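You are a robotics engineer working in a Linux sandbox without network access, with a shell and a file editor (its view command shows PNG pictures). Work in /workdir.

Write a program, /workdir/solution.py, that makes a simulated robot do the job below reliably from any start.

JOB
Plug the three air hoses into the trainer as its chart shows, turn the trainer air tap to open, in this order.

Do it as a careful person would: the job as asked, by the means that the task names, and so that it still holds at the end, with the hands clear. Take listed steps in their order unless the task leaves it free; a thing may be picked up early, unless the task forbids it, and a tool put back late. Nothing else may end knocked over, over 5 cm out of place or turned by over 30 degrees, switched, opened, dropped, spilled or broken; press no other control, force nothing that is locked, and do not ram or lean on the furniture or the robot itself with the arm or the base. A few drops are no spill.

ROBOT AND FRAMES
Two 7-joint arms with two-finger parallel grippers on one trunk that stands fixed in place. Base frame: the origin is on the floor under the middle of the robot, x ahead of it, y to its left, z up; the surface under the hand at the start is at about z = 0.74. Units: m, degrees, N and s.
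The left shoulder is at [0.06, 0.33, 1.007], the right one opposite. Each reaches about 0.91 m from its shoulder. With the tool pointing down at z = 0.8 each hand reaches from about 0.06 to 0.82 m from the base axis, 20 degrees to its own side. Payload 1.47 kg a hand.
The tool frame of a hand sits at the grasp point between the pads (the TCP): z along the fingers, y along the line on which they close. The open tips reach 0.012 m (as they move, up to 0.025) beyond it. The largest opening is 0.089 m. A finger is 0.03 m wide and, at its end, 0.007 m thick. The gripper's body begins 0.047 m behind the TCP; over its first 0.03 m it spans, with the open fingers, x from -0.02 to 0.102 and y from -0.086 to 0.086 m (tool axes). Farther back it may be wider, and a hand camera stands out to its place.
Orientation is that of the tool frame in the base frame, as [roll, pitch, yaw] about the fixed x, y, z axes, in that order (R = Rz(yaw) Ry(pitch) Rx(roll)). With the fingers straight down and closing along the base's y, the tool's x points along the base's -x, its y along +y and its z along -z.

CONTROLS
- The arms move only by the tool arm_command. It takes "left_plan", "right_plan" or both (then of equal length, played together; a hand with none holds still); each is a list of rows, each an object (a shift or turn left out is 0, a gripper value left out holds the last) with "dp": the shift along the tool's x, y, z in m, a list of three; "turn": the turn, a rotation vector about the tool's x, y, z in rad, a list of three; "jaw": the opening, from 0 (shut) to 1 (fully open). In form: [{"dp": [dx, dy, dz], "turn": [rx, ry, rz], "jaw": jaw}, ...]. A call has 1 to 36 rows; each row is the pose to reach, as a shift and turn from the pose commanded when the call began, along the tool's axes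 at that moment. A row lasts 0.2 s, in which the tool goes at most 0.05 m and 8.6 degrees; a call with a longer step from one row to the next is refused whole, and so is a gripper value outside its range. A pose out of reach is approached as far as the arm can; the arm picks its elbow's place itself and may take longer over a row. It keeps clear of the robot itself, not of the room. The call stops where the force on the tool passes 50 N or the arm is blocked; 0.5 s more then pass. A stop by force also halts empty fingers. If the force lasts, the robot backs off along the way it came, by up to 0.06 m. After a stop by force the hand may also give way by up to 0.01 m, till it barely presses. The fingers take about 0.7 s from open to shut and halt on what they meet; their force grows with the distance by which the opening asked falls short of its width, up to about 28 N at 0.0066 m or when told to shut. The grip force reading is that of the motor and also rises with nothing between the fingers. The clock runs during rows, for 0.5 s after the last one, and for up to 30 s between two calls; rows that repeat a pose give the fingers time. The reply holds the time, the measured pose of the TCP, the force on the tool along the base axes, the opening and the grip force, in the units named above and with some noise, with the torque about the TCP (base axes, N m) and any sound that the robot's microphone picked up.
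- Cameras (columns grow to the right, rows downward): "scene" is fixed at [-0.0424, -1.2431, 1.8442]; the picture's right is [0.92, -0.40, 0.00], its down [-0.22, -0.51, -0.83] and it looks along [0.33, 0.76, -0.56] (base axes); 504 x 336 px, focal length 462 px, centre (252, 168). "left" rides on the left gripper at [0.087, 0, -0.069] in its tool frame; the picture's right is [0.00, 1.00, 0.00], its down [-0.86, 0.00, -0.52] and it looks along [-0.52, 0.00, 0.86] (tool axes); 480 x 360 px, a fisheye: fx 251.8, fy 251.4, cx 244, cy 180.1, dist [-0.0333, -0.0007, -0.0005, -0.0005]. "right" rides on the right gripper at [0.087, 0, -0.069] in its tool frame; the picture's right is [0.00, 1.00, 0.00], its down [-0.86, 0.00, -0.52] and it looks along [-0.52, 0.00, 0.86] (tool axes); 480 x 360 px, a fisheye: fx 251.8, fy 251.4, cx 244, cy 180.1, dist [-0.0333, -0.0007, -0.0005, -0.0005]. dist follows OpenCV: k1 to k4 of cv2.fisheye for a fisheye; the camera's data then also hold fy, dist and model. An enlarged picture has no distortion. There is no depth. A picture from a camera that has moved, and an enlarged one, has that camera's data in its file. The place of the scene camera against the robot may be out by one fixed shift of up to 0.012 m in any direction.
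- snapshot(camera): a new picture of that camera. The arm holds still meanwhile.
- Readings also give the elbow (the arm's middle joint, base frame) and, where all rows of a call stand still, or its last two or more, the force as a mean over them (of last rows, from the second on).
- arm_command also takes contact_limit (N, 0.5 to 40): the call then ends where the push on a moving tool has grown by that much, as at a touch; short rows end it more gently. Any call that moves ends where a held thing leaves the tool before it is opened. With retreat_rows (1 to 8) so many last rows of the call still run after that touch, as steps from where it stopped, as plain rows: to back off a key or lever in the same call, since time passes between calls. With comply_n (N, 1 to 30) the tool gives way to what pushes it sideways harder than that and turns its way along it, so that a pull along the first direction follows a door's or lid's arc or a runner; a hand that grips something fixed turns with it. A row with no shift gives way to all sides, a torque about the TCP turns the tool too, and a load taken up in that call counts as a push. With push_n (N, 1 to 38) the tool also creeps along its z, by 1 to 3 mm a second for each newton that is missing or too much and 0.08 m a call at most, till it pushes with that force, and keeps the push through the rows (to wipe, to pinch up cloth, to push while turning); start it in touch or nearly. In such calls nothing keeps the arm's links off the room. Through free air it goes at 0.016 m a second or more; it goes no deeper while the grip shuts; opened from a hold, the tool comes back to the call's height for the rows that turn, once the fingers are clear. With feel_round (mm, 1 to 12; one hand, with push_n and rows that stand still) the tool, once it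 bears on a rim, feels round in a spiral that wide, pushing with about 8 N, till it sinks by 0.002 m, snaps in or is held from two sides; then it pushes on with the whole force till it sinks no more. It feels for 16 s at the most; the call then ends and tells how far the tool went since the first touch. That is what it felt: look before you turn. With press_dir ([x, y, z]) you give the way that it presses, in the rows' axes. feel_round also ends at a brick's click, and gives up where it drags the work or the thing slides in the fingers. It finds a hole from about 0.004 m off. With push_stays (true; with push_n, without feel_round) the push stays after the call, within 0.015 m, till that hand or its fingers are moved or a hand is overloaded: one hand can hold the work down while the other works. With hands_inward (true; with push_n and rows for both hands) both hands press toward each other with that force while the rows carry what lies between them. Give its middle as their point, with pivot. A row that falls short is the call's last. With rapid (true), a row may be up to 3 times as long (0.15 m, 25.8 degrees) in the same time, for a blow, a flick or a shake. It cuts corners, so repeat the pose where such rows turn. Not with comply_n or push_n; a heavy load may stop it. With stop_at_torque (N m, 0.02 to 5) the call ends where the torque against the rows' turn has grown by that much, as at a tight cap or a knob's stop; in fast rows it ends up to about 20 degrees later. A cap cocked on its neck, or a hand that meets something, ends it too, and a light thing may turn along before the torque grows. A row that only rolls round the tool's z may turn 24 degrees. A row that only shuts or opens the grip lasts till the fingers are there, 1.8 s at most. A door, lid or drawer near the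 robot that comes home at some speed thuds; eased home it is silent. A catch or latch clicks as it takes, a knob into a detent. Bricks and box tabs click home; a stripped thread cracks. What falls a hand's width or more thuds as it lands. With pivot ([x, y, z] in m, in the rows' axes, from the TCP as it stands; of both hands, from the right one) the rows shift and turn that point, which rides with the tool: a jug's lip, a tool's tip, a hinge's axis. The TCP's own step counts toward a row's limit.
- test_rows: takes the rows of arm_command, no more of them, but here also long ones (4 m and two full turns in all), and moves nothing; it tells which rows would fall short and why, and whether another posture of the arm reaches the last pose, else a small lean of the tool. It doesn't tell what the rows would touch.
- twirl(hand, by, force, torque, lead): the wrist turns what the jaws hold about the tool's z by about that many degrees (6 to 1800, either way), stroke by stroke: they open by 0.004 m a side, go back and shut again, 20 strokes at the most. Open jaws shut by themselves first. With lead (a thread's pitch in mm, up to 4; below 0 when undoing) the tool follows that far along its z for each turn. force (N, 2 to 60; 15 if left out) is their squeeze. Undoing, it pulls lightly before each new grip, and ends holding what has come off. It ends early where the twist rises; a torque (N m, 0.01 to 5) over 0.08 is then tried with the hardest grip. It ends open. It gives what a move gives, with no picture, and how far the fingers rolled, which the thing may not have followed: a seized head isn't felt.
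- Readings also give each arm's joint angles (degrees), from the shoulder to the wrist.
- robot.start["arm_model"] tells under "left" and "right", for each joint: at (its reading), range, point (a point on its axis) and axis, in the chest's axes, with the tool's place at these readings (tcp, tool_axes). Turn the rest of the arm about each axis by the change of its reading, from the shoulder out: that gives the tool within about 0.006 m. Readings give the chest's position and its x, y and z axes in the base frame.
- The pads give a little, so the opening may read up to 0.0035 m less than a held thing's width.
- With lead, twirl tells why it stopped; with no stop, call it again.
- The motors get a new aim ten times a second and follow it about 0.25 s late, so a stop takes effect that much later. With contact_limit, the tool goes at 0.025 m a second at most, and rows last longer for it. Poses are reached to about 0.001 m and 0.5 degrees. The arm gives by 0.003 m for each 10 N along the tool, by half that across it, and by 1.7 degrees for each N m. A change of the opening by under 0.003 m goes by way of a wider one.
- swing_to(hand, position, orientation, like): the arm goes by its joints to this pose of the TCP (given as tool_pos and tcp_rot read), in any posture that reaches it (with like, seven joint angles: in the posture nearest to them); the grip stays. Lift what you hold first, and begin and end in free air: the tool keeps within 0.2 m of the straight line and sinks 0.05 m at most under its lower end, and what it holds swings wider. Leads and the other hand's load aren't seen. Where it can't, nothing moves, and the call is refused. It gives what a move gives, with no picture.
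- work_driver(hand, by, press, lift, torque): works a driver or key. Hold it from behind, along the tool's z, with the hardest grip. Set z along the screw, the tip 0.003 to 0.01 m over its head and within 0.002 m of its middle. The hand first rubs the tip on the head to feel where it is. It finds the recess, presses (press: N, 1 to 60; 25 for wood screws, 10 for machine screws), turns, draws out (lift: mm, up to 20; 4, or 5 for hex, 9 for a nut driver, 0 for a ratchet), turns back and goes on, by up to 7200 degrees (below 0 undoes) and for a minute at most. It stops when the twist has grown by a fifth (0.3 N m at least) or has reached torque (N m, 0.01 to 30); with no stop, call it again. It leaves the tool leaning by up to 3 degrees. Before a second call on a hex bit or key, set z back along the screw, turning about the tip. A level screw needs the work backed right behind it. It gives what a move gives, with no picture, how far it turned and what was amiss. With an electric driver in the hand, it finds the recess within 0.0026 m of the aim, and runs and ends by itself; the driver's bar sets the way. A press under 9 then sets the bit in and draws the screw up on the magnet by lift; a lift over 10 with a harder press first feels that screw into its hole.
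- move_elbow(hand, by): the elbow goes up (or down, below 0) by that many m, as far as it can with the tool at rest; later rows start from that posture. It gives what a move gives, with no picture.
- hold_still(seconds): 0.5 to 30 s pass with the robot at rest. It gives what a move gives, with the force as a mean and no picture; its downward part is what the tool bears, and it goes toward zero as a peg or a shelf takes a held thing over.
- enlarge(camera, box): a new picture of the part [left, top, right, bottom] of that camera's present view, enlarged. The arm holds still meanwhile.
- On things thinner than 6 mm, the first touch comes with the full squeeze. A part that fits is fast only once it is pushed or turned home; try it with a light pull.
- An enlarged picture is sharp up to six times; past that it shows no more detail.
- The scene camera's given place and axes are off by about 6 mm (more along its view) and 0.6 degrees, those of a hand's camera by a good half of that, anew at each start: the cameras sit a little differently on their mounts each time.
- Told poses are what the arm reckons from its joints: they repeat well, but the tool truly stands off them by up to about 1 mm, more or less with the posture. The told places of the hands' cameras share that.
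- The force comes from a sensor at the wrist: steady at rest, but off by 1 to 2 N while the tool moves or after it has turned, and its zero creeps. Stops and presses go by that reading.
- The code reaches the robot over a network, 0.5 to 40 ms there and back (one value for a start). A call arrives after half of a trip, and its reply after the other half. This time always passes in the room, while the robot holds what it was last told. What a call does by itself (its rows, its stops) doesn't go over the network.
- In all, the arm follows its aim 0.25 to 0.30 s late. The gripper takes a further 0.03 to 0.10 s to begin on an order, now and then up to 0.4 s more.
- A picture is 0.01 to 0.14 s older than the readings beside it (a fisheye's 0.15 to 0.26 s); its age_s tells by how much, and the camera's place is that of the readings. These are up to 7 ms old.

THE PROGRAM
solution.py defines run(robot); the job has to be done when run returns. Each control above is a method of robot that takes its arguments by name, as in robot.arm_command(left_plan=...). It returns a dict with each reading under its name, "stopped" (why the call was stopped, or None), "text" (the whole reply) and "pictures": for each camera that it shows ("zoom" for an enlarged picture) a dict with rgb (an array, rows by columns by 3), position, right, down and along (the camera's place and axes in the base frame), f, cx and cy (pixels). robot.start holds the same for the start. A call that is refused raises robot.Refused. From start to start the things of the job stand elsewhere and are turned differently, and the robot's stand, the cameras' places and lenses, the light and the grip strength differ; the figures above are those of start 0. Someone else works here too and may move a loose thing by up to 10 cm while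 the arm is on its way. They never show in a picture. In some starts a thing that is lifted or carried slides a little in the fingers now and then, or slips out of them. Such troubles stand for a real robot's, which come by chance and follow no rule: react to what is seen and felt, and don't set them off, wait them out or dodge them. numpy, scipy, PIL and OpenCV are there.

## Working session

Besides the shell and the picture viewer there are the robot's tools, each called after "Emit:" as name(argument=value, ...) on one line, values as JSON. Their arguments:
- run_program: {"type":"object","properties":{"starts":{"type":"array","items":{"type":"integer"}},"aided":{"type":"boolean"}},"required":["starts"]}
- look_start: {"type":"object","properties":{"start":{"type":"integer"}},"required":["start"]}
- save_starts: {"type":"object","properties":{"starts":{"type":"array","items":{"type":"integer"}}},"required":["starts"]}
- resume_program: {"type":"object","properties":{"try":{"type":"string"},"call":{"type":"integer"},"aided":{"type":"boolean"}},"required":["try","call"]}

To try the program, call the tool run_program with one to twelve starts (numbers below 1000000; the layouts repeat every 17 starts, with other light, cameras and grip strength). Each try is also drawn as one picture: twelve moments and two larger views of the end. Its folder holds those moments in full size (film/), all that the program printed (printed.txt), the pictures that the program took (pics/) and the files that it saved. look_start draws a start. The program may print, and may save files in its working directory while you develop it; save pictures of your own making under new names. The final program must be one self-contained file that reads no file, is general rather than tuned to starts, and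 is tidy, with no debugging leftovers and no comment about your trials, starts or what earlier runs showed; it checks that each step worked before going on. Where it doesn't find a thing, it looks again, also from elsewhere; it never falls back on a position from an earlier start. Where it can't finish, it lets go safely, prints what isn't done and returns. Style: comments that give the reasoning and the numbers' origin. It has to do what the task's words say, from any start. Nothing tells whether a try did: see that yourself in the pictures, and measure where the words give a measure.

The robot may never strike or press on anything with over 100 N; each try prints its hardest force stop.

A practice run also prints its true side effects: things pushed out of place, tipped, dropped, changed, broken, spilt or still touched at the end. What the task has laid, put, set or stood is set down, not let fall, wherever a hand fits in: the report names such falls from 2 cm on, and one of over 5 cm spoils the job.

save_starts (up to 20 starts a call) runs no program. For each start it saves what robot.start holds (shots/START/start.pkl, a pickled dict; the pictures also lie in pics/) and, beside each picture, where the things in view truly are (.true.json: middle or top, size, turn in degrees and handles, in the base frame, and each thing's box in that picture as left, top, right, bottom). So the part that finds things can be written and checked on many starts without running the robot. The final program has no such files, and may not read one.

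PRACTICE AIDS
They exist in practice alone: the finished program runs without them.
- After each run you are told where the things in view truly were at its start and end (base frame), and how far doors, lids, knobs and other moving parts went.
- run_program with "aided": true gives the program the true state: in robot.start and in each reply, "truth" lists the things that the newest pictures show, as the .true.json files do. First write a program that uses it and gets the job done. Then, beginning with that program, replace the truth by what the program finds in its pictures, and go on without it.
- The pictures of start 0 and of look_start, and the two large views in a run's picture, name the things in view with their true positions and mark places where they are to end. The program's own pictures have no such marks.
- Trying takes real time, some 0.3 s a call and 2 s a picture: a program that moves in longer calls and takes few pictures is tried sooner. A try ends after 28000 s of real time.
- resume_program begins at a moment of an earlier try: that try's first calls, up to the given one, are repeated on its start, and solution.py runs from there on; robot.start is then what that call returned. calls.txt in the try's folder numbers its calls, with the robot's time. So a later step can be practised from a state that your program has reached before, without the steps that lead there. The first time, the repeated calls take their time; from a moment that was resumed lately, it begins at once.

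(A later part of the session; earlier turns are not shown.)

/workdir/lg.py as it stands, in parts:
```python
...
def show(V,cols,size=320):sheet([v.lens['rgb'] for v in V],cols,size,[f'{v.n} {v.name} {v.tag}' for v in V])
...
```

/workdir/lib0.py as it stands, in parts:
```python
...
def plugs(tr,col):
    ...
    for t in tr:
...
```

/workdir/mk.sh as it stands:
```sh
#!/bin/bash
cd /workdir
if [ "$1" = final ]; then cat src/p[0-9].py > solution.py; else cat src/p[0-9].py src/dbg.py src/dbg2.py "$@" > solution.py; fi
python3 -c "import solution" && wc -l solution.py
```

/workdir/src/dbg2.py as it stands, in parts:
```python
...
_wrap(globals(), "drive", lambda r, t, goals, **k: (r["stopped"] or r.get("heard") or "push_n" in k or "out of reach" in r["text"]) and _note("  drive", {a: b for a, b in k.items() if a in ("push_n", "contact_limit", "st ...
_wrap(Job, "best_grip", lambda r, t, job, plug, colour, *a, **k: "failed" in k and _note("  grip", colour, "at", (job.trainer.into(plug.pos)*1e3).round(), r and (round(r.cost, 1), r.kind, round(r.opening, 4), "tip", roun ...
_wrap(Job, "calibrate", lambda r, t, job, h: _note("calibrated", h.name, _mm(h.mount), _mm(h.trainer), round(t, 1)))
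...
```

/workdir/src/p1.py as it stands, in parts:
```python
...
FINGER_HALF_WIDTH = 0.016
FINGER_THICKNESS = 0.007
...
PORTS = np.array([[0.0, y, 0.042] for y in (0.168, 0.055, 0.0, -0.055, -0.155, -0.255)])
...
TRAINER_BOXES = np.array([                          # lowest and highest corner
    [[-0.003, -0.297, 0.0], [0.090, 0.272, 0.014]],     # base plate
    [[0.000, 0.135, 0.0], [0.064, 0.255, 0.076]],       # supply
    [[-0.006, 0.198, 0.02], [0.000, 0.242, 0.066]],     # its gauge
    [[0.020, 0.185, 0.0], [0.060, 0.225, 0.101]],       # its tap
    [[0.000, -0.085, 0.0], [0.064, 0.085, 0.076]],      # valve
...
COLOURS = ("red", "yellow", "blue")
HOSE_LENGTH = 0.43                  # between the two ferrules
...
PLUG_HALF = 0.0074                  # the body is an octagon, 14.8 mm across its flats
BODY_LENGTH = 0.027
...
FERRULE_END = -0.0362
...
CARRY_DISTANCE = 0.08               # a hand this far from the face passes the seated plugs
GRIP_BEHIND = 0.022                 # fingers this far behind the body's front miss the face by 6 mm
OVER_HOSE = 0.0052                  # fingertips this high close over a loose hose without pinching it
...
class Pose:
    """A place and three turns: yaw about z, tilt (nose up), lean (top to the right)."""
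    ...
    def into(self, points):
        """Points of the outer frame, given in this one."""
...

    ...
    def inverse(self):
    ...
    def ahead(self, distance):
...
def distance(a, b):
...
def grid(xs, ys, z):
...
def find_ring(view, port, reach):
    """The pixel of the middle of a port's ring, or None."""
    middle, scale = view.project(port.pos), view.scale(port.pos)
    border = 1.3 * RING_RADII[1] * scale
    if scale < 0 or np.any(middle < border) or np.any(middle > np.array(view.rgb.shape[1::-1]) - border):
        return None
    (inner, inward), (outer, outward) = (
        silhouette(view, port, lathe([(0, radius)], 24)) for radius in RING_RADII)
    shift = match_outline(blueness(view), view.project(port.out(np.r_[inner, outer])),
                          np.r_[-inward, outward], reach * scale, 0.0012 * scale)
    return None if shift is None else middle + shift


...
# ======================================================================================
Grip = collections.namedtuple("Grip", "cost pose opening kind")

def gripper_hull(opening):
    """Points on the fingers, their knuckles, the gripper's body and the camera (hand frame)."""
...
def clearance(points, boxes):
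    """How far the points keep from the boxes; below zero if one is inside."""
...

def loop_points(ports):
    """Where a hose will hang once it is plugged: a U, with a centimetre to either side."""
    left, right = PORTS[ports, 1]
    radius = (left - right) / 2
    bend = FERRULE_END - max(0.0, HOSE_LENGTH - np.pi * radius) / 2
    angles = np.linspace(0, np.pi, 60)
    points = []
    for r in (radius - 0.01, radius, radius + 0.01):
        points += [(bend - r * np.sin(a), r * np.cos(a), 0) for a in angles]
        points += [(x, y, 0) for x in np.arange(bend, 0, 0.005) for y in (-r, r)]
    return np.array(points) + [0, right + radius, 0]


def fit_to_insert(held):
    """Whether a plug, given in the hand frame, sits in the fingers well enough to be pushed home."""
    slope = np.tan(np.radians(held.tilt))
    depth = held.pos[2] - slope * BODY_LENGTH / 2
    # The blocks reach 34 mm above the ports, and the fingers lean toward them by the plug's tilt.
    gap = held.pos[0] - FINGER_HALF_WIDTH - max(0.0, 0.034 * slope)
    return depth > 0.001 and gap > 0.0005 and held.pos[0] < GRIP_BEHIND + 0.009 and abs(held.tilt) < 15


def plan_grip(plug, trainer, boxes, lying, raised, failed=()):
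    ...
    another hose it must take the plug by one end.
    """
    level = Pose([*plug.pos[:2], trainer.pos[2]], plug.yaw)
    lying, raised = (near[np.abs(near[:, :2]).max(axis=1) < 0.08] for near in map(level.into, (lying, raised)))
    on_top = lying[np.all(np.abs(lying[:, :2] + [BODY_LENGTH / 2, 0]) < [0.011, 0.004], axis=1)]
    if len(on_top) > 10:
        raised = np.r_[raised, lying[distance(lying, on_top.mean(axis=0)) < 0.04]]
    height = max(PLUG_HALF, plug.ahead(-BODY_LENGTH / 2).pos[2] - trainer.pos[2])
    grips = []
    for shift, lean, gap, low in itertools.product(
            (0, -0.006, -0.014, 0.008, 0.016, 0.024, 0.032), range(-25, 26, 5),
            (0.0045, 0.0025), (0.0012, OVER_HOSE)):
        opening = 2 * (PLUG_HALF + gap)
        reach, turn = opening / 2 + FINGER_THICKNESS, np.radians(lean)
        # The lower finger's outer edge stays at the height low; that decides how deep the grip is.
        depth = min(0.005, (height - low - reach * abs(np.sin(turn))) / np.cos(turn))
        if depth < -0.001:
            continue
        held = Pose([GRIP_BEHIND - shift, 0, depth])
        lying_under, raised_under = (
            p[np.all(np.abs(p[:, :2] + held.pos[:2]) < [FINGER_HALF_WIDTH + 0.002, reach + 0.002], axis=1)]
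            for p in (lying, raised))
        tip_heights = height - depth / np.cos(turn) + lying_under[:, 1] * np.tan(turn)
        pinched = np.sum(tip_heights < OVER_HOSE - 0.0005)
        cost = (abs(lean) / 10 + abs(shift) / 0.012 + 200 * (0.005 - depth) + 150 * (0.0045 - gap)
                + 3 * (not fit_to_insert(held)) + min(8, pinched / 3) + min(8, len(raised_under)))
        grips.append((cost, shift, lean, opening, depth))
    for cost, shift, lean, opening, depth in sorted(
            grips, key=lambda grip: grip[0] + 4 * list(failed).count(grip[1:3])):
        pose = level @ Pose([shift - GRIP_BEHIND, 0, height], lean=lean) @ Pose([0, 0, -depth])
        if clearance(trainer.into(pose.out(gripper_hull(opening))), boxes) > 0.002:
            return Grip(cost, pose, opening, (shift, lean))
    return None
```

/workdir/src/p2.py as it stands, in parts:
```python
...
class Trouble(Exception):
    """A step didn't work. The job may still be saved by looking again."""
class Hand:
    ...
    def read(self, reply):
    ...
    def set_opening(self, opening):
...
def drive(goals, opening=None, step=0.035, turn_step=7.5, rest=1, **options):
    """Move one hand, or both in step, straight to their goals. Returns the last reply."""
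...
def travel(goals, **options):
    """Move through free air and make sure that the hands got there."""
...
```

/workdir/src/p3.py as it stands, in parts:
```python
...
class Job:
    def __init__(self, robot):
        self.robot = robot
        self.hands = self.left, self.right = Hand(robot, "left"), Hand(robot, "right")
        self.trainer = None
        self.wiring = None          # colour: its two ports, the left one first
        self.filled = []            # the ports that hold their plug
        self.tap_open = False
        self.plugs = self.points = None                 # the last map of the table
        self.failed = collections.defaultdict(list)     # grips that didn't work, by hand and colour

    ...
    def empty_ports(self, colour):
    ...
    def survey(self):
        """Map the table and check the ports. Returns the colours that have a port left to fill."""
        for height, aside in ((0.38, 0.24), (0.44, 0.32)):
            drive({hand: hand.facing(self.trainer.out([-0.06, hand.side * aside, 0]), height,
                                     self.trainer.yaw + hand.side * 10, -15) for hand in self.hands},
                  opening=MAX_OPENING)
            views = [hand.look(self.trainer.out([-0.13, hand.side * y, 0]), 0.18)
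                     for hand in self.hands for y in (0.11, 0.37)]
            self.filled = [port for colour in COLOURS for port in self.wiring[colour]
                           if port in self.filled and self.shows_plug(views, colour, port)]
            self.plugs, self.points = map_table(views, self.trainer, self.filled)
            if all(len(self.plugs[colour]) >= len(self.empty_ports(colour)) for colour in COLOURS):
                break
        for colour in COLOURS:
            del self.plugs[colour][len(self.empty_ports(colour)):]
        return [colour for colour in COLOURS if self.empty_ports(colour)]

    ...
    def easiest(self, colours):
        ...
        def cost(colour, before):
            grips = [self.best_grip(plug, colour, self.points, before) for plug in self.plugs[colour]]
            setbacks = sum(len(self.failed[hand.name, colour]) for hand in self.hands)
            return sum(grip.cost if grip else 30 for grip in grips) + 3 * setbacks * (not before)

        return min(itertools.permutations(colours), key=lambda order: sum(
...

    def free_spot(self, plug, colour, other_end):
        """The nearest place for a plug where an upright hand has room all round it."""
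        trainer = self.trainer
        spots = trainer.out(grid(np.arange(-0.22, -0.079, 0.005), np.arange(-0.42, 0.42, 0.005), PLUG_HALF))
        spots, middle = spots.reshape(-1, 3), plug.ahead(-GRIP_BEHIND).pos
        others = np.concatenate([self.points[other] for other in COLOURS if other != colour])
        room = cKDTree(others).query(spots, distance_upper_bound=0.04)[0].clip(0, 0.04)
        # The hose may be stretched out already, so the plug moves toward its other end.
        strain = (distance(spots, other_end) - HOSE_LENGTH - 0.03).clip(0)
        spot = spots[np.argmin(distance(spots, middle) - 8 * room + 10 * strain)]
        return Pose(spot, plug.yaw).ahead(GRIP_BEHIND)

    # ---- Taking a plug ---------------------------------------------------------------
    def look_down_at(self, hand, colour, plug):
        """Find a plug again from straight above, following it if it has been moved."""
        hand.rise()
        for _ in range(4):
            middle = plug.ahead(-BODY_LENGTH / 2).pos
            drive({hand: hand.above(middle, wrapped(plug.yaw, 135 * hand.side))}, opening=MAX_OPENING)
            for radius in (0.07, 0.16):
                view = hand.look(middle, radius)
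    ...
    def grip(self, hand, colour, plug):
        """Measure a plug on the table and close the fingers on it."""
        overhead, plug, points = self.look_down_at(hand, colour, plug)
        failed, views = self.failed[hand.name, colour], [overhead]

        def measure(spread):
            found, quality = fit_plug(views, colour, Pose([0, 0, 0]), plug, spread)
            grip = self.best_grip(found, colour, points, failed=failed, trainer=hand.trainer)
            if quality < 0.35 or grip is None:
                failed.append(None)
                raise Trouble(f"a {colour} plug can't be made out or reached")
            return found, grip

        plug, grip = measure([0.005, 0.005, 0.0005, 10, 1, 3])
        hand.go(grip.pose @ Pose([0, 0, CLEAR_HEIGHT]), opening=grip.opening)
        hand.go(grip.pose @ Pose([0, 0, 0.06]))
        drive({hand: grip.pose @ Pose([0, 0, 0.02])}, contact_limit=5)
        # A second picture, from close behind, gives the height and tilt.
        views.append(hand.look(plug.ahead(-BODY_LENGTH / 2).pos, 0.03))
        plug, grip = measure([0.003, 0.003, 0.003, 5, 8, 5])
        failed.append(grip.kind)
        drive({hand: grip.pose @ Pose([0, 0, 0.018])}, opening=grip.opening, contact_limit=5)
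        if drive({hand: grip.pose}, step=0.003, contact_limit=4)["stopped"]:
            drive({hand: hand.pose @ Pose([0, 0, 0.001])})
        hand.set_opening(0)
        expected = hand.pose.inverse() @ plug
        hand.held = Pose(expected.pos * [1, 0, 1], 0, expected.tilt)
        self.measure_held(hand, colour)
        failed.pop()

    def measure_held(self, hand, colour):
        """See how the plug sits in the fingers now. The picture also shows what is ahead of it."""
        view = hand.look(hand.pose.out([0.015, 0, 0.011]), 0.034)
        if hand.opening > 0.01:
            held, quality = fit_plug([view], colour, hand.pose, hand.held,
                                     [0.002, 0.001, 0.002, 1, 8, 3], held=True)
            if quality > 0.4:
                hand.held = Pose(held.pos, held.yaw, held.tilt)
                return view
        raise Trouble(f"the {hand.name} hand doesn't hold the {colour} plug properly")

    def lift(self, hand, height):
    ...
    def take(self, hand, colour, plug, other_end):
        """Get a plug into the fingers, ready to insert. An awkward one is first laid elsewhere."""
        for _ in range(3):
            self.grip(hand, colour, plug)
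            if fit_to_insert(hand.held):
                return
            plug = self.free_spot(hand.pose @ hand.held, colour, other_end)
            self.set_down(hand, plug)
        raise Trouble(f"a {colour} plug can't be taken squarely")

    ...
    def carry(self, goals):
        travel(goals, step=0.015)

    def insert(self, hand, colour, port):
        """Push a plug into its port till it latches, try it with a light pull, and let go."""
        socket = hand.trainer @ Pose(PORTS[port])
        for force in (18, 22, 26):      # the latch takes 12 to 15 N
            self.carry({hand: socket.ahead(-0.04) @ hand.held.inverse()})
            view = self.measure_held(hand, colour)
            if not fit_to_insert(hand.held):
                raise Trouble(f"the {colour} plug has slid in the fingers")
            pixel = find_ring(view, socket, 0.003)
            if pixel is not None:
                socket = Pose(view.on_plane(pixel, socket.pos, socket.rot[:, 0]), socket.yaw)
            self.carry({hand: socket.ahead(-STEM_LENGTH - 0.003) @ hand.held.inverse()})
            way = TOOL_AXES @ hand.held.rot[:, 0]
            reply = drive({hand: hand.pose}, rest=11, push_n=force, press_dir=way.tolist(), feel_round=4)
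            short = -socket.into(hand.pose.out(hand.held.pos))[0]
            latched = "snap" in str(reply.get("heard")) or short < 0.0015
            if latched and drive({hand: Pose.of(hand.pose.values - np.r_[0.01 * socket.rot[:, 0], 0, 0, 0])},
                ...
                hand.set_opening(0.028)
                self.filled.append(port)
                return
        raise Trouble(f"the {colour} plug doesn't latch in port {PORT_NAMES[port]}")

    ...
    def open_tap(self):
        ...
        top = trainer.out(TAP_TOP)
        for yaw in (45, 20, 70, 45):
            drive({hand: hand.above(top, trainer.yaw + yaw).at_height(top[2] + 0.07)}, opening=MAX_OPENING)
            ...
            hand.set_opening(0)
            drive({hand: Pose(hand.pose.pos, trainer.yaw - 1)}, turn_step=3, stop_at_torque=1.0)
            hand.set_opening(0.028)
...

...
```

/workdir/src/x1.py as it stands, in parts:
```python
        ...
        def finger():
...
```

View /workdir/v/a.png

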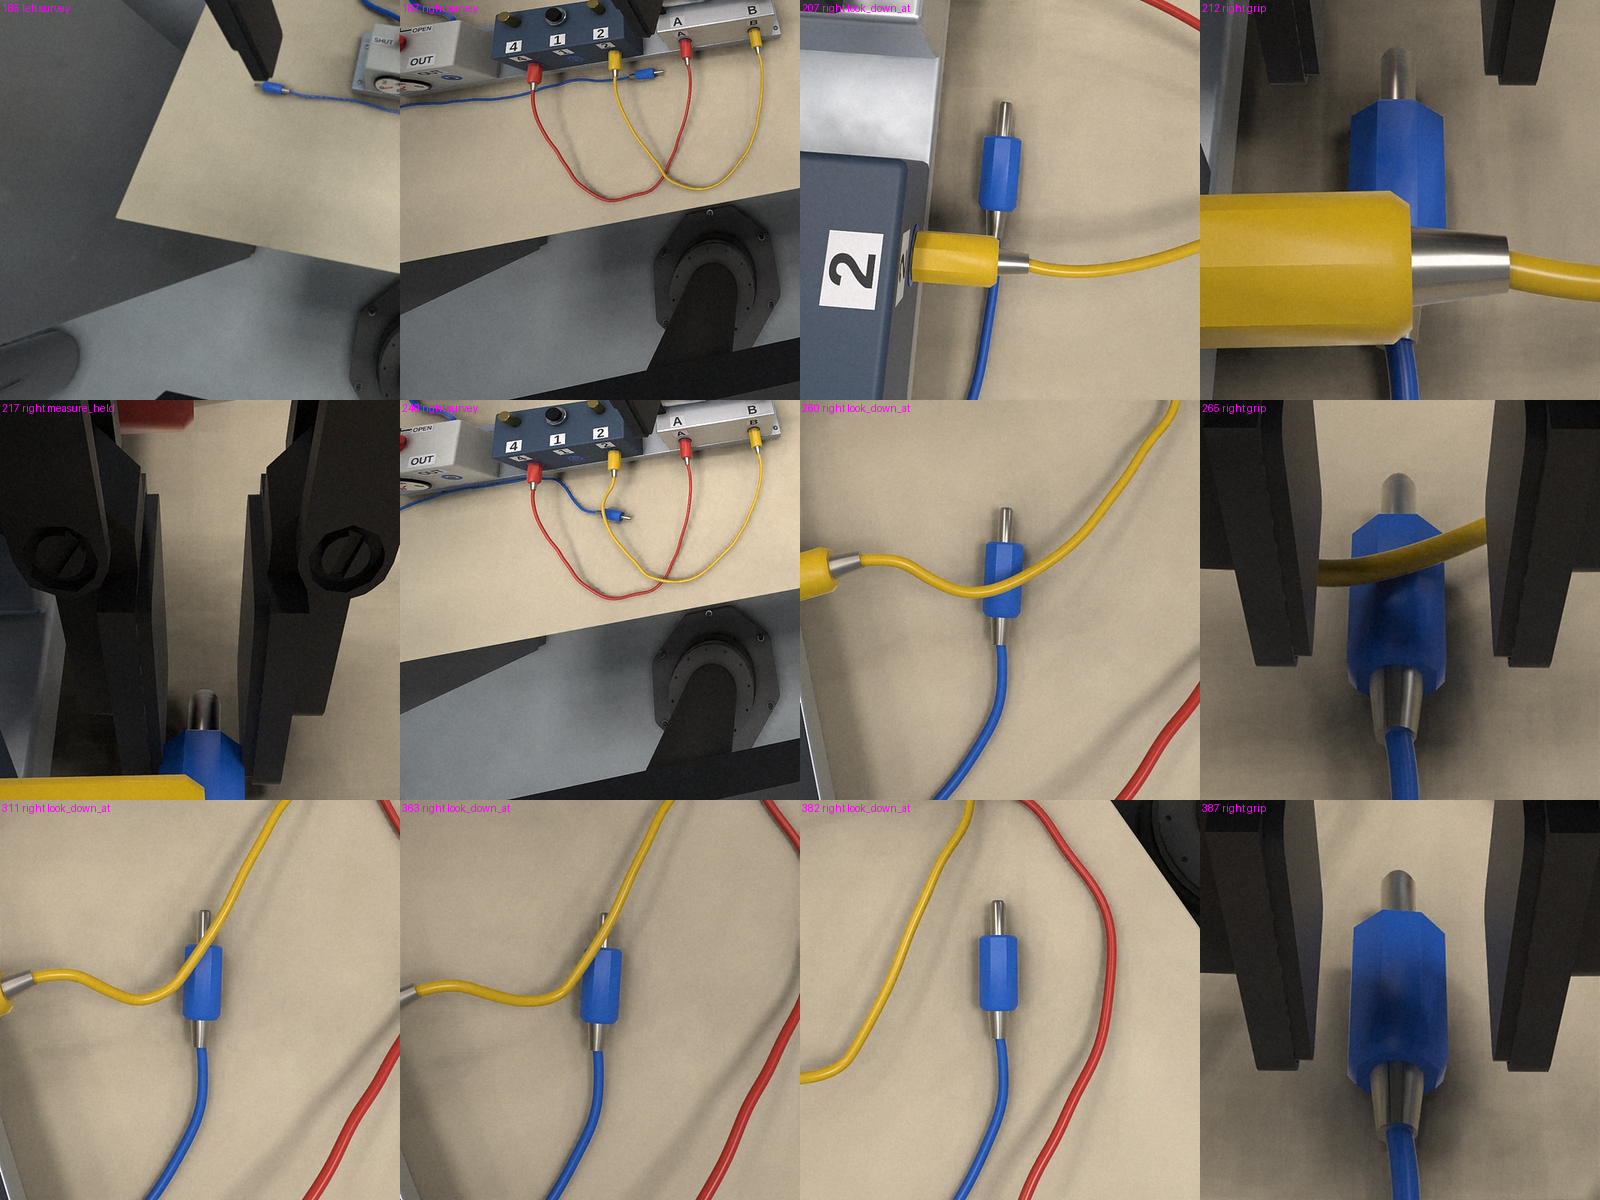

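```bash
cd /workdir && python3 - <<'E'
def rep(s,a,b):
    assert a in s,a
    return s.replace(a,b)
s=open('src/p1.py').read()
a=s.index('def loop_points');b=s.index('def fit_to_insert')
s=s[:a]+'''def loop_points(ports):
    """Where a hose will hang once it is plugged: half an ellipse, give or take 15 mm."""
    left, right = PORTS[ports, 1]
    across = (left - right) / 2
    out = 2 * HOSE_LENGTH / np.pi - across      # its length is about pi times the mean radius
    return np.array([[FERRULE_END - (out + play) * np.sin(a), right + across + (across + play) * np.cos(a), 0]
                     for a in np.linspace(0, np.pi, 100) for play in (-0.015, 0, 0.015)])


'''+s[b:]
a=s.index('    grips = []\n    for shift');
s=s[:a]+'''    grips = []
    for shift, lean, gap, low in itertools.product(
            (-0.023, -0.014, -0.006, 0, 0.004, 0.014, 0.024, 0.032, 0.04), range(-25, 26, 5),
            (0.0045, 0.0025), (0.0012, OVER_HOSE)):
        middle = shift - GRIP_BEHIND
        on_body = -BODY_LENGTH - FINGER_HALF_WIDTH < middle < FINGER_HALF_WIDTH
        width = 2 * PLUG_HALF if on_body else 0.007     # stem and ferrule are 6 and 8 mm thick
        reach, turn = width / 2 + gap + FINGER_THICKNESS, np.radians(lean)
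        # The lower finger's outer edge stays at the height low; that decides how deep the grip is.
        depth = min(0.005, (height - low - reach * abs(np.sin(turn))) / np.cos(turn))
        if depth < (-0.001 if on_body else 0.002):
            continue
        lying_under, raised_under = (
            p[np.all(np.abs(p[:, :2] - [middle, 0]) < [FINGER_HALF_WIDTH + 0.002, reach + 0.002], axis=1)]
            for p in (lying, raised))
        tip_heights = height - depth / np.cos(turn) + lying_under[:, 1] * np.tan(turn)
        # A point stands for a square millimetre of hose under a finger.
        in_the_way = np.sum(tip_heights < OVER_HOSE - 0.0005) + 2 * len(raised_under)
        cost = (abs(lean) / 10 + abs(shift) / 0.012 + 200 * (0.005 - depth) + 150 * (0.0045 - gap)
                + 3 * (not fit_to_insert(Pose([-middle, 0, depth]))) + np.sqrt(in_the_way))
        grips.append((cost + 4 * failed.count((shift, lean)), shift, lean, width, gap, depth))
    for cost, shift, lean, width, gap, depth in sorted(grips):
        pose = level @ Pose([shift - GRIP_BEHIND, 0, height], lean=lean) @ Pose([0, 0, -depth])
        if clearance(trainer.into(pose.out(gripper_hull(width + 2 * gap))), boxes) > 0.002:
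            return Grip(cost, pose, width, width + 2 * gap, (shift, lean))
    return None
'''
s=rep(s,'"cost pose opening kind"','"cost pose width opening kind"')
open('src/p1.py','w').write(s)

s=open('src/p3.py').read()
s=rep(s,"        self.filled = []            # the ports that hold their plug\n","        self.latched = set()        # the ports in which a plug has been felt to hold\n        self.filled = []            # those of them that haven't been seen empty since\n")
s=rep(s,"if port in self.filled and self.shows_plug","if port in self.latched and self.shows_plug")
s=rep(s,"                self.filled.append(port)\n","                self.latched.add(port)\n                self.filled.append(port)\n")
s=rep(s,"for height, aside in ((0.38, 0.24), (0.44, 0.32)):","for ahead, aside, span in ((-0.04, 0.24, 0.38), (0.0, 0.32, 0.44)):")
s=rep(s,"[-0.06, hand.side * aside, 0]), height,","[ahead, hand.side * aside, 0]), span,")
s=rep(s,'''            return sum(grip.cost if grip else 30 for grip in grips) + 3 * setbacks * (not before)
''','''            # A plug close to the face gets shut in by each hose that is plugged before it.
            nearness = sum(max(0, CARRY_DISTANCE - clearance(self.trainer.into([plug.pos]), TRAINER_BOXES))
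                           for plug in self.plugs[colour])
            return (sum(grip.cost if grip else 30 for grip in grips)
                    + 50 * nearness * len(before) + 3 * setbacks * (not before))
''')
a=s.index('    def free_spot');b=s.index('    # ---- Taking a plug')
s=s[:a]+'''    def free_spot(self, plug, colour, other_end):
        """The nearest place for a plug where an upright hand has room all round it."""
        spots = grid(np.arange(-CARRY_DISTANCE, -0.22, -0.005), np.arange(-0.42, 0.42, 0.005), PLUG_HALF)
        spots, middle = self.trainer.out(spots).reshape(-1, 3), plug.ahead(-GRIP_BEHIND).pos
        # The hose may be stretched out already; then the plug must move toward its other end.
        cost = distance(spots, middle) + 10 * (distance(spots, other_end) - HOSE_LENGTH - 0.045).clip(0)
        for other in set(COLOURS) - {colour}:
            hose = cKDTree(self.points[other])
            cost -= 8 * hose.query(spots, distance_upper_bound=0.04)[0].clip(0, 0.04)
            if len(self.empty_ports(other)) < 2:    # the way there mustn't lead through a loop
                on_the_way = np.linspace(middle, spots, 12)[2:]
                cost -= 8 * hose.query(on_the_way, distance_upper_bound=0.015)[0].clip(0, 0.015).min(axis=0)
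        return Pose(spots[cost.argmin()], plug.yaw).ahead(GRIP_BEHIND)

'''+s[b:]
s=rep(s,'''        """Measure a plug on the table and close the fingers on it."""''','''        """Measure a plug and close the fingers on it. Returns whether it is ready to insert."""''')
s=rep(s,'''            drive({hand: hand.pose @ Pose([0, 0, 0.001])})
        hand.set_opening(0)
        expected = hand.pose.inverse() @ plug
        hand.held = Pose(expected.pos * [1, 0, 1], 0, expected.tilt)
        self.measure_held(hand, colour)
        failed.pop()
''','''            drive({hand: hand.pose @ Pose([0, 0, 0.001])})
        expected = hand.pose.inverse() @ plug
        if expected.pos[2] < -0.003:
            raise Trouble(f"the {hand.name} hand meets something above a {colour} plug")
        hand.set_opening(0)
        if hand.opening < grip.width - 0.004:
            raise Trouble(f"the {hand.name} hand has missed a {colour} plug")
        hand.held = Pose(expected.pos * [1, 0, 1], 0, expected.tilt)
        ready = fit_to_insert(hand.held) and self.measure_held(hand, colour) and fit_to_insert(hand.held)
        if ready or grip.kind[0]:
            failed.pop()
        return ready
''')
s=rep(s,'''        """See how the plug sits in the fingers now. The picture also shows what is ahead of it."""''','''        """See how the plug sits in the fingers. Returns the picture, or None if it doesn't show."""''')
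s=rep(s,'''        raise Trouble(f"the {hand.name} hand doesn't hold the {colour} plug properly")
''','''        return None
''')
s=rep(s,'''            self.grip(hand, colour, plug)
            if fit_to_insert(hand.held):
''','''            if self.grip(hand, colour, plug):
''')
s=rep(s,"            if not fit_to_insert(hand.held):\n                raise Trouble(f\"the {colour} plug has slid","            if view is None or not fit_to_insert(hand.held):\n                raise Trouble(f\"the {colour} plug has slid")
s=rep(s,"        if ready or grip.kind[0]:\n            failed.pop()\n        return ready\n","        failed.pop()\n        return ready\n")
s=rep(s,'''        travel(goals, step=0.015)
''','''        try:
            travel(goals, step=0.015)
        finally:
            for hand in self.hands:
                if hand.held and hand.opening < 0.01:
                    raise Trouble(f"the plug has slipped out of the {hand.name} hand")
''')
s=rep(s,"for yaw in (45, 20, 70, 45):","for yaw in (90, 75, 105, 90):")
s=rep(s,"trainer.yaw - 1)}, turn_step=3, stop_at_torque=1.0)","trainer.yaw - 0.5)}, turn_step=5, stop_at_torque=0.8)")
open('src/p3.py','w').write(s)
s=open('src/dbg2.py').read()
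s=rep(s,'round(r.cost, 1), r.kind, round(r.opening, 4), "tip", round((r.pose.pos[2]-k["trainer"].pos[2])*1e3, 1)','round(float(r.cost), 1), r.kind, round(r.opening, 4), "tip", round(float(r.pose.pos[2]-k["trainer"].pos[2])*1e3, 1)')
open('src/dbg2.py','w').write(s)
E
./mk.sh
```

```text
1116 solution.py
```

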